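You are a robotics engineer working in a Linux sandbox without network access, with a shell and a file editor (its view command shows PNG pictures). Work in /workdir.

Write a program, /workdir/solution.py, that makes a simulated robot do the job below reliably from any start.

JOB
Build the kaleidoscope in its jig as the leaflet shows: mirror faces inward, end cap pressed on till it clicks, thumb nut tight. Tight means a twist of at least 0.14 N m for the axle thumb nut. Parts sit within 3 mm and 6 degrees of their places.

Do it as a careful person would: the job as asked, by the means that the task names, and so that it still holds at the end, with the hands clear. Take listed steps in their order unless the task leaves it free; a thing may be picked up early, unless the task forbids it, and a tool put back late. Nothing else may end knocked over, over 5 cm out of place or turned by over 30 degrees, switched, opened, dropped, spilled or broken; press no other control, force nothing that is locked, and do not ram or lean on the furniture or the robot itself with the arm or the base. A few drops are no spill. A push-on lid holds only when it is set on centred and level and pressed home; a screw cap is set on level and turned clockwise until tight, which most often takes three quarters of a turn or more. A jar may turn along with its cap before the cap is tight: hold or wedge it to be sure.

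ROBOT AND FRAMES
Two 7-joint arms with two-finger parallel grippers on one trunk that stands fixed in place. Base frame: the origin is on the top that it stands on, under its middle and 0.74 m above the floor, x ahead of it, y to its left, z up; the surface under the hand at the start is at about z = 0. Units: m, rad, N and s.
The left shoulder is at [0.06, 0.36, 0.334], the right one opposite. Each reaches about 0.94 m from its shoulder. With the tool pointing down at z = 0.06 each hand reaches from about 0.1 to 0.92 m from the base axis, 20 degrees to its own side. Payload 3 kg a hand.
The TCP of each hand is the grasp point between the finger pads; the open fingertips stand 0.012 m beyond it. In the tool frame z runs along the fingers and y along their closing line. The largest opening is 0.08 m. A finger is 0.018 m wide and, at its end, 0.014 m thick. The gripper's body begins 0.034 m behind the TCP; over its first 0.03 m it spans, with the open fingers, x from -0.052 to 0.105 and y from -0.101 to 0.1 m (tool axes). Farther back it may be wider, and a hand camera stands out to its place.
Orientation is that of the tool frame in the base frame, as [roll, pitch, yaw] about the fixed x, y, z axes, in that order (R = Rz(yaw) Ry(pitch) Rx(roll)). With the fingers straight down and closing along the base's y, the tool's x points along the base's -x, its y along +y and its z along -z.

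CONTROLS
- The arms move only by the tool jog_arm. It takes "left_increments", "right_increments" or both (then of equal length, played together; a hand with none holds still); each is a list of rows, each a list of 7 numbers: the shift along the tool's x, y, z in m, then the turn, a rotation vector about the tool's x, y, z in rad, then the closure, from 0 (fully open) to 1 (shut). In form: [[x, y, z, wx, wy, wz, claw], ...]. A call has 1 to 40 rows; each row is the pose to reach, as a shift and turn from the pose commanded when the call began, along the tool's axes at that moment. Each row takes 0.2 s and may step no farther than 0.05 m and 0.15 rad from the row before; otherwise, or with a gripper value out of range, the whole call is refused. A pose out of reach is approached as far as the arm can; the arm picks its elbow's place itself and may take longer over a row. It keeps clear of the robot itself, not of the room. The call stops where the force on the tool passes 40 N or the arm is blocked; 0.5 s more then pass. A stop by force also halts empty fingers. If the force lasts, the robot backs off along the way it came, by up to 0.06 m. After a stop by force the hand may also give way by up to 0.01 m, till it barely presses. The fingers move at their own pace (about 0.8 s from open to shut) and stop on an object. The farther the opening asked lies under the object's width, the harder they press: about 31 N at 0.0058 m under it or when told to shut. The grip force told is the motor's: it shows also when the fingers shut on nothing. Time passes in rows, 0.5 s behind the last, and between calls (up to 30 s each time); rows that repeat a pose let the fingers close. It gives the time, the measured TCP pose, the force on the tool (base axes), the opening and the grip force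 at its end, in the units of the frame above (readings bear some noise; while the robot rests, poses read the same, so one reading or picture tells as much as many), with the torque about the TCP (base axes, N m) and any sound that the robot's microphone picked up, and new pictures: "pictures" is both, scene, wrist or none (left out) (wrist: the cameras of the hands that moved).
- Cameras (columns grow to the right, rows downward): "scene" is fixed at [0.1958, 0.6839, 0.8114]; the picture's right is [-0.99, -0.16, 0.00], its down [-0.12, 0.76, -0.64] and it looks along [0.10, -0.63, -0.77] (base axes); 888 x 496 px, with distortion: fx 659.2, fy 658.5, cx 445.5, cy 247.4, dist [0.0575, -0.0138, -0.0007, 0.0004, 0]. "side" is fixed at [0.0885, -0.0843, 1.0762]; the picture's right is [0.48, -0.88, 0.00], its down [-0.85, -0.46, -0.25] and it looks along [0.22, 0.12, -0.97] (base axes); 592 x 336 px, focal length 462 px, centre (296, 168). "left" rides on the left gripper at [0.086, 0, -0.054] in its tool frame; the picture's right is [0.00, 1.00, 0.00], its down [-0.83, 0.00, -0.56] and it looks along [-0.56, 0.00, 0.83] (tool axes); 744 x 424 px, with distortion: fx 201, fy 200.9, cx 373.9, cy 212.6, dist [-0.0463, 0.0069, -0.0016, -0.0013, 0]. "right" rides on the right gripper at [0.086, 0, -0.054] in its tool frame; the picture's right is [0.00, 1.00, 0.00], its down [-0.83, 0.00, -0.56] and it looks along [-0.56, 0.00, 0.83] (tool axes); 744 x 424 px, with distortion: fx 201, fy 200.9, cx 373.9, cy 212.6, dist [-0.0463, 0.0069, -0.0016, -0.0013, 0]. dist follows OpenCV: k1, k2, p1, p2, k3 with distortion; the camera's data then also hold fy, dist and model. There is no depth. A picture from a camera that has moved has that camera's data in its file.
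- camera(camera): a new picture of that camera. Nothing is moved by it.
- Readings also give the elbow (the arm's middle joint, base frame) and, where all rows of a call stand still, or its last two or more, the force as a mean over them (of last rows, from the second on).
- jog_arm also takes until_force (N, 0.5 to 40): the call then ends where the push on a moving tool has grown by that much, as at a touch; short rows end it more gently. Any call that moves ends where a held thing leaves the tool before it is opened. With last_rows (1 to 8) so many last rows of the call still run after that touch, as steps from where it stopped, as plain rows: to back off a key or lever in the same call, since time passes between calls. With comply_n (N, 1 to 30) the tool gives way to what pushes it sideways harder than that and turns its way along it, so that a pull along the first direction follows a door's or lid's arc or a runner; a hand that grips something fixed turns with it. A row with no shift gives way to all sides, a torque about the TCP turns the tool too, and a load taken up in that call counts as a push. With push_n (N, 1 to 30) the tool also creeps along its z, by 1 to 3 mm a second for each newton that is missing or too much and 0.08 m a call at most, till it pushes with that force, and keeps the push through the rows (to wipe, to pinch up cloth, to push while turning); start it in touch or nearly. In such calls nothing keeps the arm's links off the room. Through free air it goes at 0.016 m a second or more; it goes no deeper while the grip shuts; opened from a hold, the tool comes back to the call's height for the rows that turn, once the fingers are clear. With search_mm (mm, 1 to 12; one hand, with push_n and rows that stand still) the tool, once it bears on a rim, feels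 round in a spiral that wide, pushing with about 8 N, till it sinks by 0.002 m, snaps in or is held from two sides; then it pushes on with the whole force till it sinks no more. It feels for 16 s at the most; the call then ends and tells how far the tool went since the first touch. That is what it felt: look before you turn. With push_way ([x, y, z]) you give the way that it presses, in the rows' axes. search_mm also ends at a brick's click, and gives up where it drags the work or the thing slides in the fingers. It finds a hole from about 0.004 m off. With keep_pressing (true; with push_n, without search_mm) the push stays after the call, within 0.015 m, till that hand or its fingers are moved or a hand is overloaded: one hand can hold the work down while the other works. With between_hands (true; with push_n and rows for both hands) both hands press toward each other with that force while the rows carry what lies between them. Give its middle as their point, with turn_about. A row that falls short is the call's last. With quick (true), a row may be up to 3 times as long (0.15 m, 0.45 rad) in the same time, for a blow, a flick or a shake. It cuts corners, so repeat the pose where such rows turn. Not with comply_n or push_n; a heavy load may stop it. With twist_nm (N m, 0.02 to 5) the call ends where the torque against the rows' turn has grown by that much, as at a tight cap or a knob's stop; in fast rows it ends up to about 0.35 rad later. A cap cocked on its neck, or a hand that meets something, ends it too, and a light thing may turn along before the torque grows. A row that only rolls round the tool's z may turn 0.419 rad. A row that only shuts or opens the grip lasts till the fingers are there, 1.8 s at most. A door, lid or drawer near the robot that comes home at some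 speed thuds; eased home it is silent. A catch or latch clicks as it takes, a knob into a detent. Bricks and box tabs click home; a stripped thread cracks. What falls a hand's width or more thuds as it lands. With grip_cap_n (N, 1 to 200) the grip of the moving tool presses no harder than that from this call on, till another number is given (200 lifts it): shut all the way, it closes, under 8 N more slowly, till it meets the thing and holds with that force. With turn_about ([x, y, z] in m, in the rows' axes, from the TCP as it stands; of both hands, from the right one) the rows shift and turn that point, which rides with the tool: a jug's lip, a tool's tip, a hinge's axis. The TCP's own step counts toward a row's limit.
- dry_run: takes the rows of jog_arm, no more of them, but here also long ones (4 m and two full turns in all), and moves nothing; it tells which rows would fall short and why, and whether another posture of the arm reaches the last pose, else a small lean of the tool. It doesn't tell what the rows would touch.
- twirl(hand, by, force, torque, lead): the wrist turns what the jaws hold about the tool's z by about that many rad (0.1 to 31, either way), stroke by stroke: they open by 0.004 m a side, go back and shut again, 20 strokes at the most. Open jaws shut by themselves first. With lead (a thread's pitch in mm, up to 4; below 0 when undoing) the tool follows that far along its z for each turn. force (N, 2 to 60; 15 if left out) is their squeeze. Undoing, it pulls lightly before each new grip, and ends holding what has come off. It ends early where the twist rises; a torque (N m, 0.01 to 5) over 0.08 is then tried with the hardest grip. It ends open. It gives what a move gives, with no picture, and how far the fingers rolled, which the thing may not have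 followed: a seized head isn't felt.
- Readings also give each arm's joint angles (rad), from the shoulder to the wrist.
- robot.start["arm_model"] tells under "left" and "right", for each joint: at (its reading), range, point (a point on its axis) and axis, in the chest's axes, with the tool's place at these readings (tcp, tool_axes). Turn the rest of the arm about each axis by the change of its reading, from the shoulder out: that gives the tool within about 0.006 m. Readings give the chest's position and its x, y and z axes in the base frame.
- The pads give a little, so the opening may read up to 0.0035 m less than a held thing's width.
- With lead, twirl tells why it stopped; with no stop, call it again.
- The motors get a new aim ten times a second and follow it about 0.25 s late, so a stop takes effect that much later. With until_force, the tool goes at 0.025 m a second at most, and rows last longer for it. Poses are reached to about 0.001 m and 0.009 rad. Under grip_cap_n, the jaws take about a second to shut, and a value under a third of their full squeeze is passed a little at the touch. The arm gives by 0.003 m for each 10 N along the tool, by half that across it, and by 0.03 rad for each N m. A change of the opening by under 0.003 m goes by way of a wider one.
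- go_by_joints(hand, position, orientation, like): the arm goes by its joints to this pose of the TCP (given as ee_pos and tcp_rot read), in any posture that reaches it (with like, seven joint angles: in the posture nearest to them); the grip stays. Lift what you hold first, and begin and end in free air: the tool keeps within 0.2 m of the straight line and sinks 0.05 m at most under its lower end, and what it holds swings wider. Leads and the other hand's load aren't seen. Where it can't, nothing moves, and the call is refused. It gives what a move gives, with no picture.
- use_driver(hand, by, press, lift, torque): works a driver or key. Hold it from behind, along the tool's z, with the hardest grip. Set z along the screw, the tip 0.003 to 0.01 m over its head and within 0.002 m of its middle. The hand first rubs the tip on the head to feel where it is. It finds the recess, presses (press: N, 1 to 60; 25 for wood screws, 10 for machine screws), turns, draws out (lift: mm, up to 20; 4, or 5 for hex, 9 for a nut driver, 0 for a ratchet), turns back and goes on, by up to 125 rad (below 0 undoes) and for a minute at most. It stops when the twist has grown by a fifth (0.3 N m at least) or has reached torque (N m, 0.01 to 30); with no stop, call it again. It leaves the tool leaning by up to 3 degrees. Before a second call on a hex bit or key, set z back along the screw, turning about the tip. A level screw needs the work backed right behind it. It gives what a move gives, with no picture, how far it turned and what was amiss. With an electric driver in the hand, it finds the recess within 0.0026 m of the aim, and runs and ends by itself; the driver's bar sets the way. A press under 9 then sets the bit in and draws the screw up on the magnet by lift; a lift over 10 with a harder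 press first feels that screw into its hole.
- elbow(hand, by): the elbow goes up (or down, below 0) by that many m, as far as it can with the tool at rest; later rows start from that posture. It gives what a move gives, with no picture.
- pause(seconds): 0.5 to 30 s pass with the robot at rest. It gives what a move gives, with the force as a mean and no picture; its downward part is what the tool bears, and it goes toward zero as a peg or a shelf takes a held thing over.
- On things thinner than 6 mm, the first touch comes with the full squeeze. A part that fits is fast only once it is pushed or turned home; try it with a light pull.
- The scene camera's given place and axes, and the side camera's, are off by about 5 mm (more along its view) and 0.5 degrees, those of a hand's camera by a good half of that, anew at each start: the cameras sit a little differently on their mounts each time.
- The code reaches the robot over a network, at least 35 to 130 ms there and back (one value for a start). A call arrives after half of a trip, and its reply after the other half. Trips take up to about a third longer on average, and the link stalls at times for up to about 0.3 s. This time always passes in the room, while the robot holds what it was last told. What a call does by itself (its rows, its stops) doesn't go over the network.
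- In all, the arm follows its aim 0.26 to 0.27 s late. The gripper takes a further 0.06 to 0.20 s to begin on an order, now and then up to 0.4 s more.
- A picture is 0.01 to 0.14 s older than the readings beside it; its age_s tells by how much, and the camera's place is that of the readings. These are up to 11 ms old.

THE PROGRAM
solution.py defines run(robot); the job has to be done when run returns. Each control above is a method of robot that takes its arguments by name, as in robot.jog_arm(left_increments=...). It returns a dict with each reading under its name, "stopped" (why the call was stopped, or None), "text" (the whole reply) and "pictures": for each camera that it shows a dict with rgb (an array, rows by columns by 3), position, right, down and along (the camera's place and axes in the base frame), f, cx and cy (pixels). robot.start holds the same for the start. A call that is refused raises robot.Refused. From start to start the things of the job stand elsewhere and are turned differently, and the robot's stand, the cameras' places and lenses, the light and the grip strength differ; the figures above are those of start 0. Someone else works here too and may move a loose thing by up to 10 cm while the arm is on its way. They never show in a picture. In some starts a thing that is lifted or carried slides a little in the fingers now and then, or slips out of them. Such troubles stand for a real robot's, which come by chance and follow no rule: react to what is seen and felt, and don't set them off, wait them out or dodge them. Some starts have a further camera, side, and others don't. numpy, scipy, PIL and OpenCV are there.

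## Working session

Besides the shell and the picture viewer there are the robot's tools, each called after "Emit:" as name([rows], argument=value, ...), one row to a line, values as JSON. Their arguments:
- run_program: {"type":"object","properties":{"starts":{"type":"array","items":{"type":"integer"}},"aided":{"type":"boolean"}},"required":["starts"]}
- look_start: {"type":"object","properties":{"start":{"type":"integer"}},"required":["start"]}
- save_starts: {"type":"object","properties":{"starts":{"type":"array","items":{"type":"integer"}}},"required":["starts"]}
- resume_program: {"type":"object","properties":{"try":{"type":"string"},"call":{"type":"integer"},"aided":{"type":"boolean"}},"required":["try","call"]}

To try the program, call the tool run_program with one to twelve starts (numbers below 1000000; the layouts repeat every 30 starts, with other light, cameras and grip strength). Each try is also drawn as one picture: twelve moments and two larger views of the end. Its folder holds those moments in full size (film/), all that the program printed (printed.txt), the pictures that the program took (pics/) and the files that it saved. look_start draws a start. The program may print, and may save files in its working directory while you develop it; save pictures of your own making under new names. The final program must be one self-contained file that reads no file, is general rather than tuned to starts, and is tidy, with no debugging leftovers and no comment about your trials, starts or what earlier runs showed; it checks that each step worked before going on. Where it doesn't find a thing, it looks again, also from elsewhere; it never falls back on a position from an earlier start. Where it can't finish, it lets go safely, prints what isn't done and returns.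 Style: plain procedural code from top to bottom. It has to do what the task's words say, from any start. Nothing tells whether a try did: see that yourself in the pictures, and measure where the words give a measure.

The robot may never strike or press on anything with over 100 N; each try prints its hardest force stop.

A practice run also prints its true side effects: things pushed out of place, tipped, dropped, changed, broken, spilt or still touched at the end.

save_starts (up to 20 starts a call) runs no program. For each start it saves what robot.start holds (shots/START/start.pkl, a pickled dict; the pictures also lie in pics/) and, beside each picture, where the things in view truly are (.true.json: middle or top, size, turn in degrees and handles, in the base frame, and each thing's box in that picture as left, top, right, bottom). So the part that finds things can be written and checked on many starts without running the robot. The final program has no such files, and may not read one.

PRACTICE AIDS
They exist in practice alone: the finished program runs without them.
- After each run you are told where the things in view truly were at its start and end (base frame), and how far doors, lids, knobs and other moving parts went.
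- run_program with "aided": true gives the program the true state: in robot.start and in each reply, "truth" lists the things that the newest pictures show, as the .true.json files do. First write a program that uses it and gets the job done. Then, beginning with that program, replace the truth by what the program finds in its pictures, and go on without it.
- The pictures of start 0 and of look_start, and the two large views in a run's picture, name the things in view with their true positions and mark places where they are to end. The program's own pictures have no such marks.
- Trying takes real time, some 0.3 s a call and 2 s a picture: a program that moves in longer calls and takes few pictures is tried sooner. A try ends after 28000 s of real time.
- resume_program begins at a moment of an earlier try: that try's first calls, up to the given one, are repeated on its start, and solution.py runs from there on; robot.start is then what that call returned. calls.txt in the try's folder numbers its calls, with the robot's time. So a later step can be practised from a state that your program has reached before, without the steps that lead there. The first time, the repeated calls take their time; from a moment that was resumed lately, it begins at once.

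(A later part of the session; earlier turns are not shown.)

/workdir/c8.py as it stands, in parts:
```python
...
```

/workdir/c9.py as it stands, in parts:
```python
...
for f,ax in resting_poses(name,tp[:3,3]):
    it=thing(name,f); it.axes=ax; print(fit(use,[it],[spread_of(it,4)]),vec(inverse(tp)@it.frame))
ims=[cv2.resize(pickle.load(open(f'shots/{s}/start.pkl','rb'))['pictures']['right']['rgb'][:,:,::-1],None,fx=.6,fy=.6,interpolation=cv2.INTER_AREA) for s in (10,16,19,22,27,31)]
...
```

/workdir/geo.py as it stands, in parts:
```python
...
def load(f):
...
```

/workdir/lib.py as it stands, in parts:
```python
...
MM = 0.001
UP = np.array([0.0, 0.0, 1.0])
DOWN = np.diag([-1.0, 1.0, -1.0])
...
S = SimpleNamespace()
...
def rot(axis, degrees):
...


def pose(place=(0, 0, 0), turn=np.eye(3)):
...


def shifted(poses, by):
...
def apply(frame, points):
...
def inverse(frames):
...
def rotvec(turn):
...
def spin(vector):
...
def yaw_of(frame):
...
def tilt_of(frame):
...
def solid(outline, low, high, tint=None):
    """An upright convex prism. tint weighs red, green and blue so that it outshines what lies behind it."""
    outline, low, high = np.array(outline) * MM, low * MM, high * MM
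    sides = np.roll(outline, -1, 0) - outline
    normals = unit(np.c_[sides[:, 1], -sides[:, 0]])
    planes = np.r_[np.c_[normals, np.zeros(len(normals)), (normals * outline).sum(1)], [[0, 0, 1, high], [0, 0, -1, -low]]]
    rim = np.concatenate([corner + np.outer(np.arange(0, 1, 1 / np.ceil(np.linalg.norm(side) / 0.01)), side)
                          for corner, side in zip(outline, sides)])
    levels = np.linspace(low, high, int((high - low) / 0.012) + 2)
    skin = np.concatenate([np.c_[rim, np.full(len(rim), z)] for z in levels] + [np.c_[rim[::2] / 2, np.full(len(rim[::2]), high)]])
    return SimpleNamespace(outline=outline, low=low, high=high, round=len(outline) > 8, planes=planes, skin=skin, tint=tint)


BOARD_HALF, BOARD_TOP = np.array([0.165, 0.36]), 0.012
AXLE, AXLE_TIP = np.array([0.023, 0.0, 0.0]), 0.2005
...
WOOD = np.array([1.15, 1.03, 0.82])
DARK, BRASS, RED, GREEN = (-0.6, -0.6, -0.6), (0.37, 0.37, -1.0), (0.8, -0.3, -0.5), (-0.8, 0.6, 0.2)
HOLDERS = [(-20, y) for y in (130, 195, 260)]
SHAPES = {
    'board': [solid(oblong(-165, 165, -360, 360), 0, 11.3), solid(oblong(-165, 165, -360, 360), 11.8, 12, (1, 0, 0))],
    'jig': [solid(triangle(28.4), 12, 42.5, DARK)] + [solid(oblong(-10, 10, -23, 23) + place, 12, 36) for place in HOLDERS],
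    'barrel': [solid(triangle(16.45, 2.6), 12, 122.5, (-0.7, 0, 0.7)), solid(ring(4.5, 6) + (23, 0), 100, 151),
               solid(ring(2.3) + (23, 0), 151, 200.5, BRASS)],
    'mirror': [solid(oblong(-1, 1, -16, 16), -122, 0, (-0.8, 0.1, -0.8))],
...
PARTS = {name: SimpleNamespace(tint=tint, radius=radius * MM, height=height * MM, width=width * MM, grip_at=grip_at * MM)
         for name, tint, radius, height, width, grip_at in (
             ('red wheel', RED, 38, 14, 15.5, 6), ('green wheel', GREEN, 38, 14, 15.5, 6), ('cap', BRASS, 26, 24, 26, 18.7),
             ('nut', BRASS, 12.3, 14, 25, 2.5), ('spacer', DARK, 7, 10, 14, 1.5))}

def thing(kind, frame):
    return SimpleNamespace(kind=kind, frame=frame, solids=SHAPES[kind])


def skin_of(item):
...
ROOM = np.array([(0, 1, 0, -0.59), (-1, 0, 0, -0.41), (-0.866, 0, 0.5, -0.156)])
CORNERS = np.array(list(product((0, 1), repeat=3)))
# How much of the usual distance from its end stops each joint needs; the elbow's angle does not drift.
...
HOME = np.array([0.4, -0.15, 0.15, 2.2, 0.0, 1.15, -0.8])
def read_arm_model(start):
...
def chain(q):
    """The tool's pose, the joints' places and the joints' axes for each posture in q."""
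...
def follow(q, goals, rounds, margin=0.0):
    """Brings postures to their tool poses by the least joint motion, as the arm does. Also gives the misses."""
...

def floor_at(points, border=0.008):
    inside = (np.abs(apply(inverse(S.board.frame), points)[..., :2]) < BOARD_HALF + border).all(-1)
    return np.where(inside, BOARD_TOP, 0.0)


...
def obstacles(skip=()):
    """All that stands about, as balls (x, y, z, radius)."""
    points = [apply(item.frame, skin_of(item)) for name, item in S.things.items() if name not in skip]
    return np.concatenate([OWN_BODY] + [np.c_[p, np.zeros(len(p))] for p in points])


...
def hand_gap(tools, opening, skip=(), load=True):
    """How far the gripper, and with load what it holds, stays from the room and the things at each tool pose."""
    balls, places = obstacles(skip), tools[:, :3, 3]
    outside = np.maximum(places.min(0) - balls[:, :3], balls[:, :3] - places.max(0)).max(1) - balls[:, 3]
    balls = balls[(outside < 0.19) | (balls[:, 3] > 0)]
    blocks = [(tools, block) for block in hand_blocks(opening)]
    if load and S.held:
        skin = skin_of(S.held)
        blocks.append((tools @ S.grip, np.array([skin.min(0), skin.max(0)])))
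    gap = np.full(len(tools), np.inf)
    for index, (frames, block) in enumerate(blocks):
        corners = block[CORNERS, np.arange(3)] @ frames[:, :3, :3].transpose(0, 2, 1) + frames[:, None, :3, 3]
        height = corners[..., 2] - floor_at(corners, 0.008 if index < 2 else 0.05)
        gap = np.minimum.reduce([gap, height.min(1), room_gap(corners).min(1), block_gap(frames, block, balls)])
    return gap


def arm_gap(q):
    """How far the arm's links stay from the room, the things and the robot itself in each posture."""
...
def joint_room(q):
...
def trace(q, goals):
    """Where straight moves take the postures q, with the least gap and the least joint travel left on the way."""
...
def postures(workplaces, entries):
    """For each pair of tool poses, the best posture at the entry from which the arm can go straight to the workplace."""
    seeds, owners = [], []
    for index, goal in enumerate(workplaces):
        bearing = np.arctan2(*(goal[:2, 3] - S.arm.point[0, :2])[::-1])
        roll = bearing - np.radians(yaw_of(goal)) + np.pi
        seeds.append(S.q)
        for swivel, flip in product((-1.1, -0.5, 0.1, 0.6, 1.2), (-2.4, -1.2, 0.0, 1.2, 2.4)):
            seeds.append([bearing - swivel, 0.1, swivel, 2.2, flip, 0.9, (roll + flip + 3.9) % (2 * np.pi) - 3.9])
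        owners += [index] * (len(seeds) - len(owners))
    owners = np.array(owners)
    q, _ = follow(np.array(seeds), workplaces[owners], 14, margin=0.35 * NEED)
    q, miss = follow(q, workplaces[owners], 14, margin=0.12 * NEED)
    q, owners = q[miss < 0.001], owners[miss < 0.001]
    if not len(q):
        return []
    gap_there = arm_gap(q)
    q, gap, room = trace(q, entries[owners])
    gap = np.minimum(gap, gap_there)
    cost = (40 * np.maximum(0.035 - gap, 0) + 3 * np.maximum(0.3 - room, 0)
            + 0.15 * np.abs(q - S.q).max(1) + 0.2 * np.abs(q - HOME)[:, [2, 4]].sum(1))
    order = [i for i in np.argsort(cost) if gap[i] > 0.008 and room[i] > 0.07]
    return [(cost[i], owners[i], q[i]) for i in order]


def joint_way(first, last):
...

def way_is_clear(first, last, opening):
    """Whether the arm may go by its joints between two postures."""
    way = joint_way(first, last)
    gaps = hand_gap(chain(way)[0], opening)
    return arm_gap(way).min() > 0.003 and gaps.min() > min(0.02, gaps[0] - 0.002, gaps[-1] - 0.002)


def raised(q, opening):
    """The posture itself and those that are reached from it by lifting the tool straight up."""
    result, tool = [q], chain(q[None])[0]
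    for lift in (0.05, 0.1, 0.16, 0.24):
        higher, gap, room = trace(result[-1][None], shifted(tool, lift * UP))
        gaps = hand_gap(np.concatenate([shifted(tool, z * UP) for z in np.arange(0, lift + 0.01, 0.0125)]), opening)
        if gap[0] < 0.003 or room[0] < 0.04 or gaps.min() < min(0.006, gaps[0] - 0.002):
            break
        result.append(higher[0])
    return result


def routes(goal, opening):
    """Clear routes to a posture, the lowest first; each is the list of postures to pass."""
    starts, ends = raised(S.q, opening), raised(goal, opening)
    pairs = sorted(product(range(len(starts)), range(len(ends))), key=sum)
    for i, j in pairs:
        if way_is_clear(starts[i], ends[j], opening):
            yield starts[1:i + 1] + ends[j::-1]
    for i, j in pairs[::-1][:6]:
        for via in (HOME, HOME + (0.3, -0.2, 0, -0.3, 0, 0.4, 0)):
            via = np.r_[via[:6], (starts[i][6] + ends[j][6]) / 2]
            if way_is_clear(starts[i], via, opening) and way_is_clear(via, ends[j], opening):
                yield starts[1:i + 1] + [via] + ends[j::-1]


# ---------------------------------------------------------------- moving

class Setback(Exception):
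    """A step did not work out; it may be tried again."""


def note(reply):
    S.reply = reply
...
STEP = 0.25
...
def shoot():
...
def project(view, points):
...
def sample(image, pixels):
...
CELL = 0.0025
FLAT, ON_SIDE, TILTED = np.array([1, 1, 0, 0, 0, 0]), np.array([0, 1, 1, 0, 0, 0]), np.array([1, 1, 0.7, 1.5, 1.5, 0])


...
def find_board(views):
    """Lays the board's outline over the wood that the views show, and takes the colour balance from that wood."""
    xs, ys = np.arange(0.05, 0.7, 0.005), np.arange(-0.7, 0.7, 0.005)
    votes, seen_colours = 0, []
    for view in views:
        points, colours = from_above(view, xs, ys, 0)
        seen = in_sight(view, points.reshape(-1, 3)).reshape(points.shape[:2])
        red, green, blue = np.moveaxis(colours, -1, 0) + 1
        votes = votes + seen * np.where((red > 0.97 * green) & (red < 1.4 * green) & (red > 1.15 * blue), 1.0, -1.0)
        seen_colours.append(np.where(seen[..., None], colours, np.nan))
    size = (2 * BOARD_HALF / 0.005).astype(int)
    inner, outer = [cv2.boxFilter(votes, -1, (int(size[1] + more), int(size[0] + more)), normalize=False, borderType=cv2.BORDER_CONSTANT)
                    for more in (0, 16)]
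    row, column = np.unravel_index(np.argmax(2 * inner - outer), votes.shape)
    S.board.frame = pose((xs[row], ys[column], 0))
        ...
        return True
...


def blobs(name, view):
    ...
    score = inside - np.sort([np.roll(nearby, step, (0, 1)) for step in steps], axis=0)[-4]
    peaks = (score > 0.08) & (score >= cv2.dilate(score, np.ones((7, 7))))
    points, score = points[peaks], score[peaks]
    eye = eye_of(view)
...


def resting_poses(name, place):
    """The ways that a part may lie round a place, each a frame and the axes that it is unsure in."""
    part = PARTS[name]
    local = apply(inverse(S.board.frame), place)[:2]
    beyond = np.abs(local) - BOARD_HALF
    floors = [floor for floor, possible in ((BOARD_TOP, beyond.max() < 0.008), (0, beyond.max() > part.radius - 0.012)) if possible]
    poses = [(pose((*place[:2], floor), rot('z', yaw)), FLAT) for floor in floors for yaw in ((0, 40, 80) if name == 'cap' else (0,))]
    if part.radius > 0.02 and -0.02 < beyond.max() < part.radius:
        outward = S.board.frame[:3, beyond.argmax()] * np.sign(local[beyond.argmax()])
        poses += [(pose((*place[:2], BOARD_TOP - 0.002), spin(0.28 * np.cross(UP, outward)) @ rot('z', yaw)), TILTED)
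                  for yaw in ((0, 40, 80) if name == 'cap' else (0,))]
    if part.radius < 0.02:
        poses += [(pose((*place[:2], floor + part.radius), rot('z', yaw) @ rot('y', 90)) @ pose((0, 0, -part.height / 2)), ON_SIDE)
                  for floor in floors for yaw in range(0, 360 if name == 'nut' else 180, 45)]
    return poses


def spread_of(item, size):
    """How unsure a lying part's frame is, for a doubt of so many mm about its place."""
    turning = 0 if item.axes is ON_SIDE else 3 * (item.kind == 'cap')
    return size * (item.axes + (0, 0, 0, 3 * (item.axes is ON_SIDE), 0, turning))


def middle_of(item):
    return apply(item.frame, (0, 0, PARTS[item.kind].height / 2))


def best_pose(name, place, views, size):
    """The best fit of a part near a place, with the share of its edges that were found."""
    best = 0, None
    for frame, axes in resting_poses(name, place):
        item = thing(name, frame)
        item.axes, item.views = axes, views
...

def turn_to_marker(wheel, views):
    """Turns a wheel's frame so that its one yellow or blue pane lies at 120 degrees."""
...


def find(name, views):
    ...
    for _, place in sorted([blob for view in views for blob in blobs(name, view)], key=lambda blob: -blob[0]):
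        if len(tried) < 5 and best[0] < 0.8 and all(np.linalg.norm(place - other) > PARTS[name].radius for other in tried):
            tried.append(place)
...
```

```bash
cd /workdir && python - <<'E'
p='src/b_shapes.py'; s=open(p).read()
s=s.replace("(0.37, 0.37, -1.0)","(0.7, 0.05, -1.05)")
s=s.replace('''def thing(kind, frame):
    return SimpleNamespace(kind=kind, frame=frame, solids=SHAPES[kind])''','''def thing(kind, frame, doubt=(1, 1, 0, 0, 0, 0)):
    """doubt tells how unsure the frame is along and about each of its axes, compared with the others."""
    return SimpleNamespace(kind=kind, frame=frame, solids=SHAPES[kind], doubt=np.array(doubt))''')
open(p,'w').write(s)

p='src/c_plan.py'; s=open(p).read()
s=s.replace("def floor_at(points, border=0.008):","def floor_at(points, border):")
s=s.replace('''    points = [apply(item.frame, skin_of(item)) for name, item in S.things.items() if name not in skip]
''','''    points = [apply(item.frame, skin_of(item)) for name, item in S.things.items() if name not in skip]
    points.append(apply(S.board.frame, BOARD_RIM))
''')
s=s.replace("CORNERS = np.array","BOARD_RIM = np.c_[SHAPES['board'][0].rim, np.full(len(SHAPES['board'][0].rim), BOARD_TOP - 0.003)]\nCORNERS = np.array")
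s=s.replace("height = corners[..., 2] - floor_at(corners, 0.008 if index < 2 else 0.05)","height = corners[..., 2] - floor_at(corners, 0.002) + (0.003 if index < 2 else 0)")
a=s.index("def way_is_clear(")
s=s[:a]+'''def way_is_clear(first, last, opening):
    """Whether the arm may go by its joints between two postures."""
    way = joint_way(first, last)
    if any(np.abs(way[1:] - refused).max(1).min() < 0.08 for refused in S.refused) or arm_gap(way).min() < 0.003:
        return False
    gaps = hand_gap(chain(way)[0], opening)
    return gaps.min() > min(0.02, gaps[0] - 0.002, gaps[-1] - 0.002)


def raised(q, opening):
    """The postures that are passed in lifting the tool straight up, and those of them from which it may swing away."""
    passed, tool = [q], chain(q[None])[0]
    free = [hand_gap(tool, opening)[0]]
    for lift in (0.05, 0.1, 0.16, 0.24):
        higher, gap, room = trace(passed[-1][None], shifted(tool, lift * UP))
        gaps = hand_gap(np.concatenate([shifted(tool, z * UP) for z in np.arange(0, lift + 0.01, 0.01)]), opening)
        if gap[0] < 0.003 or room[0] < 0.04 or gaps.min() < min(0.003, gaps[0] - 0.001):
            break
        passed.append(higher[0])
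        free.append(gaps[-1])
    return passed, [i for i, gap in enumerate(free) if gap >= min(0.012, max(free))]


def route(goal):
    """The postures to pass on the lowest clear route to a posture, or None."""
    opening = max(S.width, 0.01)
    (starts, free_starts), (ends, free_ends) = raised(S.q, opening), raised(goal, opening)
    pairs = sorted(product(free_starts, free_ends), key=sum)
    for i, j in pairs:
        if way_is_clear(starts[i], ends[j], opening):
            return starts[1:i + 1] + ends[j::-1]
    for (i, j), via in product(pairs[::-1][:6], (HOME, HOME + (0.3, -0.2, 0, -0.3, 0, 0.4, 0))):
        via = np.r_[via[:6], (starts[i][6] + ends[j][6]) / 2]
        if way_is_clear(starts[i], via, opening) and way_is_clear(via, ends[j], opening):
            return starts[1:i + 1] + [via] + ends[j::-1]
    return None


def options_for(workplaces, entries, costs):
    """Ways to serve one of the workplaces, the best first: cost, index and the posture at the entry."""
    order = [index for index in np.argsort(costs, kind='stable') if np.isfinite(costs[index])]
    options = []
    for first in range(0, len(order), 10):
        chunk = np.array(order[first:first + 10])
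        if options and options[0][0] < costs[chunk[0]] + 0.4:
            break
        options += [(cost + costs[chunk[i]], chunk[i], q) for cost, i, q in postures(workplaces[chunk], entries[chunk])]
        options.sort(key=lambda option: option[0])
    return options
'''
s=s.replace("    order = [i for i in np.argsort(cost) if gap[i] > 0.008 and room[i] > 0.07]\n    return [(cost[i], owners[i], q[i]) for i in order]",
"""    result = []
    for i in np.argsort(cost):
        if gap[i] > 0.008 and room[i] > 0.07 and all(np.abs(q[i] - other).max() > 0.25 for other in S.refused + [r[2] for r in result]):
            result.append((cost[i], owners[i], q[i]))
    return result""")
s=s.replace('"""For each pair of tool poses, the best posture at the entry from which the arm can go straight to the workplace."""','"""Distinct postures at the entries from which the arm can go straight to their workplaces: cost, index and posture."""')
open(p,'w').write(s)
p='src/b_shapes.py'; s=open(p).read()
s=s.replace("planes=planes, skin=skin,","planes=planes, rim=rim, skin=skin,")
open(p,'w').write(s)

p='src/f_find.py'; s=open(p).read()
s=s.replace("FLAT, ON_SIDE, TILTED = np.array([1, 1, 0, 0, 0, 0]), np.array([0, 1, 1, 0, 0, 0]), np.array([1, 1, 0.7, 1.5, 1.5, 0])\n","")
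a=s.index("def resting_poses("); b=s.index("def turn_to_marker(")
s=s[:a]+'''def resting_poses(name, place):
    """The ways that a part may lie round a place: flat, tilted over the board's edge, or on its side."""
    part = PARTS[name]
    local = apply(inverse(S.board.frame), place)[:2]
    beyond = np.abs(local) - BOARD_HALF
    floors = [floor for floor, possible in ((BOARD_TOP, beyond.max() < 0.008), (0, beyond.max() > part.radius - 0.012)) if possible]
    turns, turning = ([rot('z', yaw) for yaw in (0, 40, 80)], 3) if name == 'cap' else ([np.eye(3)], 0)
    poses = [thing(name, pose((*place[:2], floor), turn), (1, 1, 0, 0, 0, turning)) for floor, turn in product(floors, turns)]
    if part.radius < 0.02:
        poses += [thing(name, pose((*place[:2], floor + part.radius), rot('z', yaw) @ rot('y', 90)) @ pose((0, 0, -part.height / 2)),
                        (0, 1, 1, 3, 0, 0)) for floor, yaw in product(floors, range(0, 360 if name == 'nut' else 180, 45))]
    elif -0.02 < beyond.max() < part.radius:
        tilt = spin(0.28 * np.cross(UP, S.board.frame[:3, beyond.argmax()] * np.sign(local[beyond.argmax()])))
        poses += [thing(name, pose((*place[:2], BOARD_TOP - 0.002), tilt @ turn), (1, 1, 0.7, 1.5, 1.5, turning)) for turn in turns]
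    return poses


def middle_of(item):
    return apply(item.frame, np.mean([skin_of(item).min(0), skin_of(item).max(0)], axis=0) * UP)


def match(item, views, size):
    """Fits a lying thing that may be so many mm off. Gives how well it fits, from 0 to 1; lying flat counts for more."""
    share, count = fit(views, [item], [size * item.doubt])
    return share * count / (count + 2) - 0.05 * (tilt_of(item.frame) > 2)


def best_pose(name, place, views, size):
    return max([(match(item, views, size), item) for item in resting_poses(name, place)], key=lambda found: found[0])


'''+s[b:]
s=s.replace("""    peaks = (score > 0.08) & (score >= cv2.dilate(score, np.ones((7, 7))))
    points, score = points[peaks], score[peaks]""","""    peaks = (score > 0.08) & (score >= cv2.dilate(score, np.ones((7, 7))))
    points, score = points[peaks], (score + inside)[peaks]""")
s=s.replace("len(tried) < 5","len(tried) < 8")
s=s.replace("xs, ys = np.arange(0.05, 0.7, 0.005), np.arange(-0.7, 0.7, 0.005)","xs, ys = np.arange(0.05, 0.65, 0.005), np.arange(-0.7, 0.7, 0.005)")
s=s.replace("""        votes = votes + seen * np.where((red > 0.97 * green) & (red < 1.4 * green) & (red > 1.15 * blue), 1.0, -1.0)
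""","""        wooden = (red > 0.97 * green) & (red < 1.4 * green) & (red > 1.15 * blue)
        votes = votes + seen * np.where(wooden, 1.0, -1.0)
""")
open(p,'w').write(s)
E
cat > src/d_move.py <<'E'


# ---------------------------------------------------------------- moving

class Setback(Exception):
    """A step did not work out; it may be tried again."""


def note(reply, goal=None):
    """Takes the readings from a reply; goal is the pose that was asked for."""
    S.reply = reply
    S.tool = pose(reply['right_ee_pos'], Rotation.from_euler('xyz', reply['right_tcp_rot']).as_matrix())
    S.aim = S.tool if goal is None or reply.get('stopped') else goal
    S.q, S.width = np.array(reply['right_joint angles']), reply['right_grip_width']
    if S.held:
        S.held.frame = S.tool @ S.grip
        if S.width < 0.006:
            S.held = None
            raise Setback('the part has slipped out of the fingers')
    return reply


def by_joints(goal, like):
    reply = note(S.robot.go_by_joints(hand='right', position=goal[:3, 3].tolist(), like=like.tolist(),
                                      orientation=Rotation.from_matrix(goal[:3, :3]).as_euler('xyz').tolist()), goal)
    if reply['stopped']:
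        raise Setback('the arm was stopped on its way: ' + reply['stopped'])


def jog(goal, step=0.03, force=8):
    """A straight move of the tool that ends early at a touch of that force. Tells whether it touched."""
    _, gap, room = trace(S.q[None], goal)
    if gap[0] < min(0, arm_gap(S.q[None])[0] - 0.002) or room[0] < min(0.02, joint_room(S.q) - 0.005):
        raise Setback('the arm has no room for a straight move')
    move = inverse(S.aim) @ goal
    move = np.r_[move[:3, 3], rotvec(move[:3, :3])]
    count = int(min(38, max(np.linalg.norm(move[:3]) / step, np.linalg.norm(move[3:]) / 0.12) + 1))
    rows = [[*(move * min(k / count, 1)).tolist(), S.closure] for k in range(1, count + 2)]
    stopped = note(S.robot.jog_arm(right_increments=rows, until_force=force), goal)['stopped']
    if stopped and 'as much as was asked' not in stopped:
        raise Setback('the hand was stopped: ' + stopped)
    return bool(stopped)


def settle(goal):
    """A short move through free air that ends more exactly than rows do."""
    try:
        by_joints(goal, follow(S.q[None], goal, 6)[0][0])
    except S.robot.Refused:
        jog(goal)


def stand(rows, **options):
    """Rows that ask for no motion, for the fingers or for pressing. Returns the reply."""
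    return note(S.robot.jog_arm(right_increments=[[0, 0, 0, 0, 0, 0, S.closure]] * rows, **options), None if options else S.aim)


def set_opening(opening):
    S.closure = float(1 - opening / 0.08)
    stand(5)


def travel(postures_to_pass):
    """Takes the arm through postures. Tells whether the robot accepted them all."""
    for last in postures_to_pass:
        first = S.q
        for share in np.linspace(0, 1, int(np.abs(last - first).max() / 1.2) + 2)[1:]:
            q = first + share * (last - first)
            try:
                by_joints(chain(q[None])[0][0], q)
            except S.robot.Refused:
                S.refused.append(q)
                return False
    return True


def go_to_best(workplaces, entries, costs):
    """Goes to the entry of the best workplace that the arm can serve. Returns its index."""
    costs = np.array(costs, float)
    for _ in range(4):
        for _, index, q in options_for(workplaces, entries, costs)[:6]:
            way = route(q)
            if not way:
                costs[index] += 1
            elif travel(way):
                settle(entries[index])
                return index
            else:
                break
    raise Setback('the arm cannot get there')


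def rise(least=0.04):
    """Lifts the hand straight up until it, and what it holds, is well clear of everything."""
    lifts = np.arange(least, 0.15, 0.01)
    gaps = hand_gap(np.array([shifted(S.aim, lift * UP) for lift in lifts]), max(S.width, 0.01))
    if jog(shifted(S.aim, lifts[np.argmax(gaps > 0.005)] * UP), step=0.01, force=12):
        raise Setback('the hand caught on something as it rose')
E
cat > src/g_look.py <<'E'


# ---------------------------------------------------------------- looking round

CAMERA = np.array([0.086, 0.0, -0.054])
# Places for the camera in the board's frame, each with the hand's yaws to choose from and its lean.
LOOKOUTS = (((0, -0.22, 0.34), (60, 90, 30, 0), 34), ((0.003, 0.003, 0.29), (90, 60, 120), 34),
            ((0.06, -0.16, 0.36), (180, 160, 140), 20), ((0.02, 0.15, 0.37), (200, 180, 160), 30), ((0.086, 0, 0.3), (180, 160), 0))
MORE_LOOKOUTS = (((-0.12, -0.1, 0.3), (30, 0, 60), 34), ((0.1, -0.3, 0.3), (0, 30, 60), 34), ((-0.08, 0.2, 0.33), (60, 30, 90), 34),
                 ((0.13, 0.1, 0.33), (120, 90, 60), 34), ((-0.08, -0.32, 0.28), (0, -30, 30), 45))
MIRRORS = ['mirror 1', 'mirror 2', 'mirror 3']


def look_from(eye, yaws, lean):
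    """A list with the view from a place, empty if the arm cannot get there."""
    turns = [rot('z', yaw) @ rot('y', lean) @ DOWN for yaw in yaws]
    tools = np.array([pose(eye - turn @ CAMERA, turn) for turn in turns])
    try:
        go_to_best(tools, tools, np.where(hand_gap(tools, S.width) > 0.012, 0.3 * np.arange(len(tools)), np.inf))
    except Setback:
        if S.reply['stopped']:
            raise
        return []
    return [shoot()]


def lay_out_board():
    """Puts the jig, the barrel and the mirrors where the board holds them."""
    S.things.update(jig=thing('jig', S.board.frame), barrel=thing('barrel', S.board.frame))
    for name, (x, y) in zip(MIRRORS, HOLDERS):
        S.things[name] = thing('mirror', S.board.frame @ pose((x * MM - 0.001, y * MM, 0.1382)), (1, 1, 0.1, 0.3, 0.5, 0.7))


def survey():
    """Finds the board, sets the camera's mount right by it, and finds the parts."""
    for eye in ((0.35, -0.05, 0.47), (0.33, -0.17, 0.52), (0.33, 0.08, 0.52)):
        views = look_from(np.array(eye), (0, 30), 34)
        if views and find_board(views):
            break
    else:
        raise Setback('the board is not to be seen')
    lay_out_board()
    for eye, yaws, lean in LOOKOUTS:
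        views += look_from(apply(S.board.frame, eye), yaws, lean)
    fit(views, [S.board], [(4, 4, 0, 0, 0, 0.5)], (3, 3, 3, 0.4, 0.4, 0.4))
    lay_out_board()
    fixtures = [S.board, S.things['jig'], S.things['barrel']]
    if len(views) < 4 or fit(views, fixtures, [(1, 1, 0, 0, 0, 0.2)] * 3, (1, 1, 1, 0.1, 0.1, 0.1))[0] < 0.7:
        raise Setback('the board and the barrel do not look as they should')
    for name in PARTS:
        find(name, views)


def locate(name, more_views=True):
    """Looks for a loose part from one place after another. Tells whether it was found."""
    views = []
    for eye, yaws, lean in LOOKOUTS[:4] + MORE_LOOKOUTS * more_views:
        views = views[-2:] + look_from(apply(S.board.frame, eye), yaws, lean)
        review(views)
        if name in S.things:
            return True
    return False


def review(views):
    """Checks the loose parts against fresh views, and looks in them for those that are not where they were."""
    for name in PARTS:
        if name in S.seated or (S.held and S.held.kind == name):
            continue
        if name in S.things:
            item, frame = S.things[name], S.things[name].frame
            share, count = fit(views, [item], [1.5 * item.doubt])
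            item.frame = frame
            if share > 0.45 or count < 12:
                continue
        find(name, views)


def look_closely(name, first):
    """Makes sure of a lying thing's place from just above it."""
    view, item = shoot(), S.things[name]
    before = middle_of(item)
    quality = match(item, [view], 2)
    if item.kind == 'mirror':
        face = apply(item.frame, [(0, y, z) for y in (-0.008, 0, 0.008) for z in (-0.02, -0.05, -0.08)])
        red, green, blue = np.median(sample(view.image, project(view, face)[None])[0], axis=0) * S.balance
        if quality < 0.5 or green < 1.3 * max(red, blue):
            raise Setback('no dark mirror back is to be seen in the holder')
        return
    if first:
        del S.things[name]
        other_quality, other = best_pose(name, middle_of(item), [view], 2)
        S.things[name] = other if other_quality > max(quality + 0.04, 0.6) else item
        if 'wheel' in name:
            turn_to_marker(S.things[name], [view])
    if first or quality < 0.5:
        review([view])
    if S.things.get(name) is not item or quality < 0.5 or np.linalg.norm(middle_of(item) - before) > 0.006:
        raise Setback(f'the {name} does not lie as it did')


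def look_at_load(view):
    """Measures how the held thing sits in the fingers."""
    item, before = S.held, S.held.frame
    tool_axes = np.abs(S.grip[:3, :3])
    spread = np.r_[(1.2, 0.8, 0.4) @ tool_axes, (0.4, 1.5, 0.7) @ tool_axes * (1, 1, item.kind in ('cap', 'mirror'))]
    share = fit([view], [item], [spread])[0]
    if share < 0.6 or np.linalg.norm(item.frame[:3, 3] - before[:3, 3]) > 0.0025:
        near, item.frame = (share, item.frame), before
        share, item.frame = max(near, (fit([view], [item], [spread * (3, 1, 8, 3, 4, 3)])[0] + 0.01, item.frame), key=lambda found: found[0])
    if share < 0.45:
        item.frame = before
        return False
    S.grip = inverse(S.tool) @ item.frame
    return True
E
cat > src/h_hand.py <<'E'


# ---------------------------------------------------------------- picking up and putting down

WALLS = dict(zip(MIRRORS, (0, -120, -240)))
# The heights of the parts' feet in their seats; the nut's is where its thread begins to bite.
SEAT_HEIGHTS = {'cap': 0.122, 'red wheel': 0.151, 'spacer': 0.165, 'green wheel': 0.175, 'nut': 0.1945}
# Yaws of the hand that the wrist reaches comfortably over the barrel.
EASY_YAWS = (-75, 205)


def seats_of(name):
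    """The frames that a part may have in its seat, in the barrel's frame."""
    if name in MIRRORS:
        return [pose(turn=rot('z', WALLS[name])) @ pose((0.0113, 0, 0.137))]
    place = SEAT_HEIGHTS[name] * UP + (name != 'cap') * AXLE
    return [pose(place, rot('z', yaw)) for yaw in range(0, 360, {'cap': 120, 'spacer': 20, 'nut': 20}.get(name, 360))]


def seat_costs(name, grips):
    """How awkward each grip is at each of the part's seats; infinite where it will not do."""
    costs = []
    for seat in seats_of(name):
        tools = S.things['barrel'].frame @ seat @ grips
        yaws = (np.degrees(np.arctan2(-tools[:, 0, 1], tools[:, 1, 1])) + 115) % 360 - 115
        lean = 180 - tilt_of(tools)
        good = (EASY_YAWS[0] < yaws) & (yaws < EASY_YAWS[1]) & (lean < (24 if name == 'cap' else 8)) | (name in MIRRORS)
        if name == 'cap':
            good[good] = hand_gap(tools[good], 0.036, (name, *MIRRORS), load=False) > 0.003 if good.any() else []
        costs.append(np.where(good, lean / 60 + np.abs(yaws - 70) / 500, np.inf))
    return np.array(costs)


def grip(height, yaw, lean):
    """The tool's pose round an upright part, with the fingertips' lowest corner at that height."""
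    sine = np.sin(np.radians(lean))
    return pose(turn=rot('z', yaw)) @ pose((-0.007 * sine, 0, height + 0.009 * abs(sine)), rot('y', lean) @ DOWN) @ pose((0, 0, -0.012))


def grips_for(name):
    """The tool's possible poses in a lying thing's frame, their costs and the opening for them.

    A cost of 2 or more marks a grip that only serves to set the part down somewhere better.
    """
    item = S.things[name]
    if name in MIRRORS:
        leans = (30, 25) if WALLS[name] == 0 else (-20, -15)
        return np.array([pose((0, 0, 0.001), rot('z', 180) @ rot('y', lean) @ DOWN) for lean in leans]), np.array([0, 0.5]), 0.044
    part, leans = PARTS[name], (0, 10, 20, 30, 38, 45, -10, -20)
    if tilt_of(item.frame) < 45:
        grips = np.array([grip(part.grip_at, yaw, lean) for lean, yaw in product(leans, range(0, 360, 15))])
    else:
        ground = pose(middle_of(item) - part.radius * UP, rot('z', np.degrees(np.arctan2(item.frame[1, 2], item.frame[0, 2]))))
        grips = inverse(item.frame) @ ground @ np.array([grip(part.radius - 0.0055, yaw, lean) for lean, yaw in product(leans, range(0, 360, 90))])
    opening = part.width + 0.012
    works = item.frame @ grips
    gaps = np.minimum.reduce([hand_gap(shifted(works, lift * UP), opening, (name,)) for lift in (0, 0.02, 0.04, 0.06)])
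    costs = np.minimum(seat_costs(name, grips).min(0), 2 + (180 - tilt_of(grips)) / 30)
    return grips, np.where(gaps > 0.003, costs + 100 * np.maximum(0.0075 - gaps, 0) - 0.3, np.inf), opening


def pick(name):
    """Takes a thing up with the best grip that it allows."""
    if name not in S.things and not (name in PARTS and locate(name)):
        raise Setback(f'the {name} is not to be found')
    item = S.things[name]
    grips, costs, opening = grips_for(name)
    set_opening(opening)
    works = item.frame @ grips
    chosen = grips[go_to_best(works, shifted(works, 0.06 * UP), costs)]
    planned = item.frame
    for first, height in ((True, 0.028), (False, 0.0)):
        look_closely(name, first)
        if np.linalg.norm(rotvec(planned[:3, :3].T @ item.frame[:3, :3])) > 0.2:
            raise Setback(f'the {name} is turned otherwise than it seemed')
        if jog(shifted(item.frame @ chosen, height * UP), step=0.005, force=4):
            raise Setback(f'the fingers touched something on the way to the {name}')
    set_opening(0)
    if not 0.008 < S.width < opening - 0.006:
        set_opening(opening)
        raise Setback(f'the fingers did not close on the {name}')
    S.held, S.grip, item.lay = S.things.pop(name), inverse(S.tool) @ item.frame, item.frame[:3, :3]
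    S.grip[1, 3] = inverse(chosen)[1, 3]
    if jog(shifted(S.aim, 0.06 * UP), step=0.005, force=10):
        raise Setback(f'the {name} caught on something')


def lower(height, force=3, step=0.003):
    """Lowers the held thing till its frame is at that height or it touches. Tells whether it touched."""
    return jog(shifted(S.aim, (height - (S.aim @ S.grip)[2, 3]) * UP), step, force)


def let_go(name, frame, opening):
    """Opens the fingers and takes them away upward; the thing is then taken to have that frame."""
    S.things[name], S.held = S.held, None
    S.things[name].frame = frame
    set_opening(opening)


def free_spots(name):
    """The best few places on the board to set a part down at."""
    spots = apply(S.board.frame, [(x, y, BOARD_TOP) for x in np.arange(-0.1, 0.11, 0.02) for y in np.arange(-0.3, 0.31, 0.02)])
    others = np.concatenate([apply(item.frame, skin_of(item)) for item in S.things.values()])
    room = np.linalg.norm(spots[:, None, :2] - others[:, :2], axis=-1).min(1) - PARTS[name].radius
    from_axle, from_base, from_best = [np.linalg.norm((spots - place)[:, :2], axis=1) for place in (
        apply(S.things['barrel'].frame, AXLE), S.arm.point[0], apply(S.board.frame, (0.04, -0.19, 0)))]
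    cost = 30 * np.maximum(0.055 - room, 0) + 20 * np.maximum(0.17 - from_axle, 0) + 10 * np.maximum(0.34 - from_base, 0) + from_best
    best = []
    for index in np.argsort(cost):
        if len(best) < 3 and room[index] > 0.012 and all(np.linalg.norm(spots[index] - other) > 0.05 for other in best):
            best.append(spots[index])
    return best


def put_down():
    """Sets the held part down in the open: upright if the grip allows, else as it lay."""
    item, name = S.held, S.held.kind
    look_at_load(shoot())
    turns = [(spin(np.radians(tilt) * S.grip[1, :3]), abs(tilt) / 8) for tilt in ((0, 10, -10, 20, -20, 26, -26) if PARTS[name].radius < 0.02 else (0,))]
    frames, costs = [], []
    for (rank, spot), (turn, cost), yaw in product(enumerate(free_spots(name)), turns + [(item.lay, 8)], range(0, 360, 30)):
        frame = pose(turn=rot('z', yaw) @ turn)
        frames.append(shifted(frame, spot - apply(frame, skin_of(item))[:, 2].min() * UP))
        costs.append(cost + rank / 2)
    works = np.array(frames) @ inverse(S.grip)
    gaps = hand_gap(works, S.width + 0.014, load=False)
    index = go_to_best(works, shifted(works, 0.05 * UP), np.where(gaps > 0.003, costs, np.inf))
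    review([shoot()])
    if hand_gap(shifted(works[index:index + 1], 0.006 * UP), S.width + 0.014)[0] < 0.002:
        raise Setback('something lies where the part was to go')
    lower(frames[index][2, 3] - 0.004, force=2, step=0.004)
    upright = tilt_of(item.frame) < 45
    item.doubt = np.array((1, 1, 0, 0, 0, 3 * (name == 'cap')) if upright else (0, 1, 1, 3, 0, 0))
    let_go(name, pose((*middle_of(item)[:2], BOARD_TOP), rot('z', yaw_of(item.frame))) if upright else item.frame, S.width + 0.014)
    rise()


def fetch(name):
    """Ends holding a thing by a grip that suits its seat; one that lies badly is first set down somewhere better."""
    for _ in range(4):
        if not S.held:
            pick(name)
        if name in MIRRORS or (S.held.kind == name and np.isfinite(seat_costs(name, inverse(S.grip)[None])).any()):
            return
        put_down()
    raise Setback(f'no good grip on the {name} was found')
E
cat > src/i_job.py <<'E'


# ---------------------------------------------------------------- the steps of the job

def carry_to_seat(name, lift):
    """Takes the held thing to a place so far above its seat. Returns the seat, in the barrel's frame."""
    seats = np.array(seats_of(name))
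    works = S.things['barrel'].frame @ seats @ inverse(S.grip)
    return seats[go_to_best(works, shifted(works, lift * UP), seat_costs(name, inverse(S.grip)[None])[:, 0])]


def line_up(seat, lift, tip=(0, 0, 0)):
    """Looks at the held thing and the barrel together, and sets the thing so far over the seat; tip must be the most exact."""
    view, barrel = shoot(), S.things['barrel']
    if not look_at_load(view):
        raise Setback('the held part is not seen where it should be')
    before = barrel.frame
    share, count = fit([view], [barrel], [(0.5, 0.5, 0, 0, 0, 0.3)])
    if share < 0.6 or count < 30:
        barrel.frame = before
    wanted = shifted(barrel.frame @ seat, lift * UP)
    goal = wanted @ inverse(S.grip)
    if np.linalg.norm(rotvec(goal[:3, :3].T @ S.tool[:3, :3])) > 0.05 or np.linalg.norm((goal - S.tool)[:2, 3]) > 0.003:
        settle(shifted(goal, (S.held.frame - wanted)[2, 3] * UP))
    if jog(goal, step=0.005, force=3):
        raise Setback('the part touched something on the way to its seat')
    for _ in range(3):
        miss = (apply(wanted, tip) - apply(S.held.frame, tip)) * (1, 1, 0)
        if np.linalg.norm(miss) < 0.00035:
            break
        settle(shifted(goal, miss / 2) if S.aim is not goal else goal @ np.eye(4))


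def seen_in_seat(name):
    """Whether a picture shows a thing that was just let go in its seat."""
    item, frame = S.things[name], S.things[name].frame
    share, count = fit([shoot()], [item], [(0.5, 0.5, 1.5, 0, 0, 0)])
    off, item.frame = np.linalg.norm((item.frame - frame)[:3, 3]), frame
    return share > 0.4 and count > 8 and off < 0.003


def leave_seated(name, seat, opening):
    """Lets a part go in its seat and checks that it has stayed there."""
    let_go(name, S.things['barrel'].frame @ seat, opening)
    S.seated.append(name)
    rise(0.045)
    if not seen_in_seat(name) and name in PARTS:
        S.seated.remove(name)
        item = S.things.pop(name)
        S.things['unseen'] = item
        found = locate(name, more_views=False)
        del S.things['unseen']
        if found:
            raise Setback(f'the {name} has not stayed in its seat')
        S.things[name] = item
        S.seated.append(name)


def insert_mirror(name):
    """Slides a mirror down its groove, its dark back against the wall. A miss is felt and tells which way to shift."""
    fetch(name)
    seat = carry_to_seat(name, 0.125)
    outward = 0.0
    for sideways in (0, 0, 0, 0.0012, -0.0012, 0):
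        line_up(seat @ pose((outward, sideways, 0)), 0.111, (0, 0, -0.122))
        lower(0.232, force=2.5, step=0.002)
        bottom = apply(S.held.frame, (0, 0, -0.122))[2]
        if bottom < 0.115:
            break
        outward = np.clip(outward + (-0.0009 if bottom > 0.1205 else 0.0009), -0.0018, 0.0018)
        jog(shifted(S.aim, 0.016 * UP), step=0.005)
    else:
        raise Setback('the mirror does not find its groove')
    lower(seat[2, 3] - 0.003, force=5, step=0.004)
    if S.held.frame[2, 3] > seat[2, 3] + 0.016:
        raise Setback('the mirror sticks in its groove')
    jog(shifted(S.aim, 0.0015 * UP))
    leave_seated(name, seat, 0.042)


def press_cap(name):
    """Sets the cap over the mirrors' ends and presses it down till it clicks."""
    fetch(name)
    seat = carry_to_seat(name, 0.09)
    line_up(seat, 0.04)
    line_up(seat, 0.02)
    lower(seat[2, 3] - 0.002, force=3, step=0.002)
    if S.held.frame[2, 3] > seat[2, 3] + 0.009:
        feel_down(3)
    for force in (14, 20, 26):
        lower(seat[2, 3] - 0.008, force=force, step=0.002)
        if S.reply.get('heard') or S.held.frame[2, 3] > seat[2, 3] + 0.009:
            break
    if S.held.frame[2, 3] > seat[2, 3] + 0.002:
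        raise Setback('the cap does not go home')
    leave_seated(name, seat, 0.036)


def feel_down(width):
    """Feels round, pressing straight down, until the held part sinks."""
    stand(3, push_n=4, search_mm=width, push_way=(-S.tool[2, :3]).tolist())


def slide_on_axle(name):
    """Takes a part down the axle till it rests on what is below it. Returns its seat."""
    fetch(name)
    seat = carry_to_seat(name, AXLE_TIP + 0.025 - SEAT_HEIGHTS[name])
    line_up(seat, AXLE_TIP + 0.004 - seat[2, 3])
    for _ in range(4):
        lower(seat[2, 3] - 0.004)
        if S.held.frame[2, 3] < seat[2, 3] + 0.002:
            return seat
        feel_down(4)
    raise Setback(f'the {name} does not go down the axle')


def stack(name):
    leave_seated(name, slide_on_axle(name), PARTS[name].width + 0.012)


def clear_round_barrel(_):
    """Moves parts out into the open that the hand could not take once the wheels stand out over them."""
    wheels = {f'{name} to come': thing(name, S.things['barrel'].frame @ seats_of(name)[0]) for name in ('red wheel', 'green wheel')}
    for name in ('spacer', 'green wheel', 'nut'):
        if S.held:
            put_down()
        if name not in S.things and not locate(name):
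            raise Setback(f'the {name} is not to be found')
        item, things = S.things[name], S.things
        if np.linalg.norm((item.frame[:3, 3] - apply(things['barrel'].frame, AXLE))[:2]) < 0.14:
            S.things = {**things, **wheels}
            grips, costs, _ = grips_for(name)
            options = options_for(item.frame @ grips, shifted(item.frame @ grips, 0.06 * UP), np.where(costs < 1.5, costs, np.inf))
            S.things = things
            if not options or options[0][0] > 1.5:
                pick(name)
                put_down()


def twist_held():
    """Grips the nut hard and turns it on by small steps. Returns the highest twist that it bore, in N m."""
    set_opening(0)
    twists = [0.0]
    while len(twists) < (8 if max(twists) > 0.06 else 4) and max(twists) < 0.22:
        jog(S.aim @ pose(turn=rot('z', 1.5)), force=15)
        twists.append((S.reply['right_moment'][2] + stand(2)['right_moment'][2]) / 2)
    set_opening(0.038)
    return max(twists)


def screw_nut(name):
    """Sets the nut on the axle and spins it down till it is tight."""
    if name not in S.seated:
        seat = slide_on_axle(name)
        let_go(name, S.things['barrel'].frame @ seat, 0.038)
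        S.seated.append(name)
    else:
        set_opening(0.038)
        works = np.array([S.things[name].frame @ grip(0, yaw, 0) for yaw in range(0, 360, 30)])
        go_to_best(works, shifted(works, 0.05 * UP), np.zeros(len(works)))
    for _ in range(6):
        centre_on_nut()
        reply = note(S.robot.twirl(hand='right', by=16, force=15, torque=0.2, lead=0.8))
        S.closure = float(1 - S.width / 0.08)
        centre_on_nut()
        if twist_held() > (0.15 if reply['stopped'] else 0.19):
            break
    else:
        raise Setback('the nut does not come tight')
    S.things[name].frame = S.things['barrel'].frame @ pose(AXLE + NUT_HOME * UP)
    rise(0.045)
    if not seen_in_seat(name):
        print('The nut is tight, but it is not seen all the way down.')


def centre_on_nut():
    yaw = np.degrees(np.arctan2(-S.tool[0, 1], S.tool[1, 1]))
    goal = pose(apply(S.things['barrel'].frame, AXLE + (NUT_HOME + 0.016) * UP), rot('z', yaw) @ DOWN)
    if np.linalg.norm((goal - S.tool)[:3, 3]) > 0.004 and jog(goal, step=0.004, force=5):
        raise Setback('the fingers touched something beside the nut')
    settle(goal)


def make_room(_):
    """Parks the left arm out of the way, and surveys the board."""
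    S.robot.go_by_joints(hand='left', position=[0.25, 0.68, 0.42], orientation=[np.pi, 0, np.pi], like=[-1.05, -0.35, 0, 2.25, 0, 1.25, -1.05])
    survey()


NUT_HOME = 0.1895
STEPS = [('survey', make_room), *[(name, insert_mirror) for name in MIRRORS], ('cap', press_cap), ('room for the wheels', clear_round_barrel),
         ('red wheel', stack), ('spacer', stack), ('green wheel', stack), ('nut', screw_nut)]


def recover():
    """Gets the hand clear after a setback."""
    for _ in range(2):
        try:
            stand(3)
            if S.closure == 1 and not S.held:
                set_opening(0.04)
            if hand_gap(S.tool[None], S.width)[0] < 0.012:
                rise(0.02)
            return
        except (Setback, S.robot.Refused) as setback:
            print(' ', setback)


def attempt(name, step):
    """Tries a step until it has worked. Tells whether it has."""
    for _ in range(7):
        try:
            step(name)
            return True
        except (Setback, S.robot.Refused) as setback:
            print(f'{name}: {setback}')
            recover()
        if name in S.seated and name != 'nut':
            return True
    return False


def begin(robot):
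    vars(S).clear()
    vars(S).update(robot=robot, things={}, seated=[], refused=[], held=None, closure=0.0, mount=np.eye(4), balance=np.ones(3),
                   board=thing('board', pose((0.38, -0.15, 0))))
    read_arm_model(robot.start)
    note(robot.start)


def run(robot):
    begin(robot)
    for index, (name, step) in enumerate(STEPS):
        if not attempt(name, step):
            print('Not done:', ', '.join(name for name, _ in STEPS[index:]))
            return
    print('The kaleidoscope is built.')
E
cat > dev_tail.py <<'E'


# ================================================================ development hooks
import json, os, pickle, time
np.set_printoptions(precision=2, suppress=True, linewidth=220)
_log = [None]; _n = [0, 0]; _t0 = time.time()
def LOG(*a):
    if _log[0] is None: _log[0] = open('log.txt', 'w')
    print(*a, file=_log[0], flush=True)
def vec(f): return np.r_[f[:3, 3] * 1000, np.degrees(rotvec(f[:3, :3]))]
def state():
    return {k: v for k, v in vars(S).items() if k not in ('robot', 'reply', 'dbg', 'dbg2')}
class Proxy:
    def __init__(self, robot): self.r = robot; self.start = robot.start; self.Refused = robot.Refused
    def __getattr__(self, name):
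        def call(**k):
            try: r = getattr(self.r, name)(**k)
            except self.Refused as e:
                _n[0] += 1; LOG('  %d REFUSED' % _n[0], name, {a: np.round(b, 3).tolist() if isinstance(b, list) else b for a, b in k.items() if 'incr' not in a}, 'from', S.q, str(e)[:300]); raise
            _n[0] += 1
            if name == 'camera':
                _n[1] += 1; pic = dict(r['pictures'][k['camera']]); pic['state'] = state(); pic['truth'] = r.get('truth')
                pic['rgb'] = cv2.imencode('.png', pic['rgb'])[1]
                pickle.dump(pic, open('p%03d.pkl' % _n[1], 'wb')); LOG('  %d PIC %d' % (_n[0], _n[1]))
                for t in r.get('truth') or []:
                    w = S.held.kind.split()[0] if S.held else '-'
                    if (w in t['name'] and t['centre'][2] > .085) or (S.held and 'barrel' in t['name']): LOG('      truth', t['name'], t['centre'], t['yaw'], t['tilt'], t['foot_top_z'])
            else:
                opt = {a: b for a, b in k.items() if a not in ('right_increments', 'position', 'orientation', 'like', 'hand', 'push_way')}
                extra = {a: b for a, b in r.items() if b and not a.startswith(('left_', 'right_', 'chest')) and a not in ('text', 'truth', 'pictures', 't', 'stopped')}
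                LOG('  %d %s t%.0f/%.0f' % (_n[0], name[:3], r['t'], time.time() - _t0), (np.array(r['right_ee_pos']) * 1000).round(1), np.array(r['right_joint angles']), 'w%.1f' % (r['right_grip_width'] * 1000),
                    'F', r['right_ft_force'], r['right_moment'][2], opt or '', extra or '', ('STOP ' + r['stopped'].replace('the force on the tool changed by as much as was asked', 'touch')[:130].split(';')[0]) if r['stopped'] else '')
            return r
        return call
_fit = fit
def fit(views, items, spreads, *a):
    before = items[0].frame; r = _fit(views, items, spreads, *a)
    if not S.__dict__.get('quiet'): LOG('    fit', items[0].kind, '%.2f %d' % r, 'moved', vec(inverse(before) @ items[0].frame), 'at', vec(items[0].frame)[:3], 'mount %s' % vec(S.mount) if a else '')
    return r
def _quiet(f):
    def g(*a, **k):
        q = S.__dict__.get('quiet'); S.quiet = True
        try: r = f(*a, **k)
        finally: S.quiet = q
        if f.__name__ == 'find': LOG('    find', a[0], r, '%.2f %d' % S.dbg2, (vec(S.things[a[0]].frame)[:3], round(float(tilt_of(S.things[a[0]].frame)))) if r else '')
        if f.__name__ == 'best_pose' and not q: LOG('    best_pose %.2f tilt %.0f' % (r[0], tilt_of(r[1].frame)))
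        return r
    return g
find, best_pose, review = _quiet(find), _quiet(best_pose), _quiet(review)
def _logged(f):
    def g(*a, **k):
        LOG('>', f.__name__, *[x for x in a if isinstance(x, (str, float))]); return f(*a, **k)
    return g
pick, put_down, line_up, locate, recover, carry_to_seat, seen_in_seat = map(_logged, (pick, put_down, line_up, locate, recover, carry_to_seat, seen_in_seat))
_print = print
def print(*a, **k):
    if 'file' not in k: LOG('PRINT', *a); a = [str(x)[:110] for x in a]
    _print(*a, **k)
_attempt = attempt
def attempt(name, step):
    LOG('=== STEP', name, 'after call', _n[0]); pickle.dump((state(), _n[0]), open('state_%s.pkl' % name.replace(' ', '_'), 'wb'))
    return _attempt(name, step)
_run = run
def run(robot):
    global STEPS, begin
    cfg = json.load(open('/workdir/dev.json'))
    names = [n for n, _ in STEPS]
    if cfg.get('state'):
        st, _n[0] = pickle.load(open('/workdir/runs/%s/state_%s.pkl' % (cfg['state'], cfg['step'].replace(' ', '_')), 'rb'))
        for it in [*st['things'].values(), st['board']]: it.solids = SHAPES[it.kind]
        STEPS = STEPS[names.index(cfg['step']):]
        def begin(robot): vars(S).update(st); S.robot = robot; S.reply = {'stopped': None}
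    STEPS = [s for s in STEPS if s[0] not in cfg.get('skip', [])]
    if cfg.get('until'): STEPS = STEPS[:[n for n, _ in STEPS].index(cfg['until']) + 1]
    _run(Proxy(robot))
    LOG('END real', round(time.time() - _t0), 'cpu', round(time.process_time()))
E
cat > build.sh <<'E'
#!/bin/bash
cd /workdir
cat src/[a-z]_*.py > lib.py
if [ "$1" = final ]; then grep -v 'S\.dbg' lib.py > solution.py; else cat lib.py dev_tail.py > solution.py; fi
python -m py_compile solution.py
E
echo '{}' > dev.json; ./build.sh; python -m pyflakes lib.py 2>/dev/null | head; sed -i 's/\[spread_of(it,4)\]/[4*it.doubt]/' c9.py; sed -i '/^for s in range(0,40/,/^print(time/d' c8.py; python c8.py | awk '/^[0-9]/{printf "\n%s %s ",$1,$2; next}{for(i=1;i<=NF;i++) if($i~/^q0/) printf "%s %s | ",$i,$(i+1)}'
```

```text
0 3.4 q0.96 n1 | q0.85 n2 | q0.89 n1 | q0.78 n8 | q0.95 n1 | 
1 1.5 q0.96 n1 | q0.91 n1 | q0.97 n1 | q0.97 n1 | q0.96 n1 | 
2 1.6 q0.97 n1 | q0.95 n1 | q0.92 n2 | q0.95 n2 | q0.93 n1 | 
3 1.8 q0.90 n1 | q0.75 n8 | q0.96 n1 | q0.97 n1 | q0.84 n1 | 
5 1.7 q0.85 n1 | q0.90 n1 | q0.92 n1 | q0.96 n1 | q0.96 n1 | 
6 1.7 q0.93 n1 | q0.92 n1 | q0.98 n1 | q0.97 n1 | q0.92 n1 | 
9 1.3 q0.94 n1 | q0.85 n1 | q0.96 n1 | q0.94 n1 | q0.90 n1 | 
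11 2.1 q0.94 n1 | q0.90 n1 | q0.88 n1 | q0.83 n1 | q0.96 n1 | 
14 1.7 q0.95 n1 | q0.88 n1 | q0.94 n1 | q0.97 n1 | q0.92 n1 | 
15 1.8 q0.95 n1 | q0.85 n1 | q0.97 n2 | q0.84 n1 | q0.95 n1 | 
20 2.2 q0.83 n1 | q0.91 n1 | q0.96 n3 | q0.97 n1 | q0.96 n1 | 
26 2.6 q0.96 n1 | q0.79 n8 | q0.97 n2 | q0.85 n2 | q0.92 n1 | 
```

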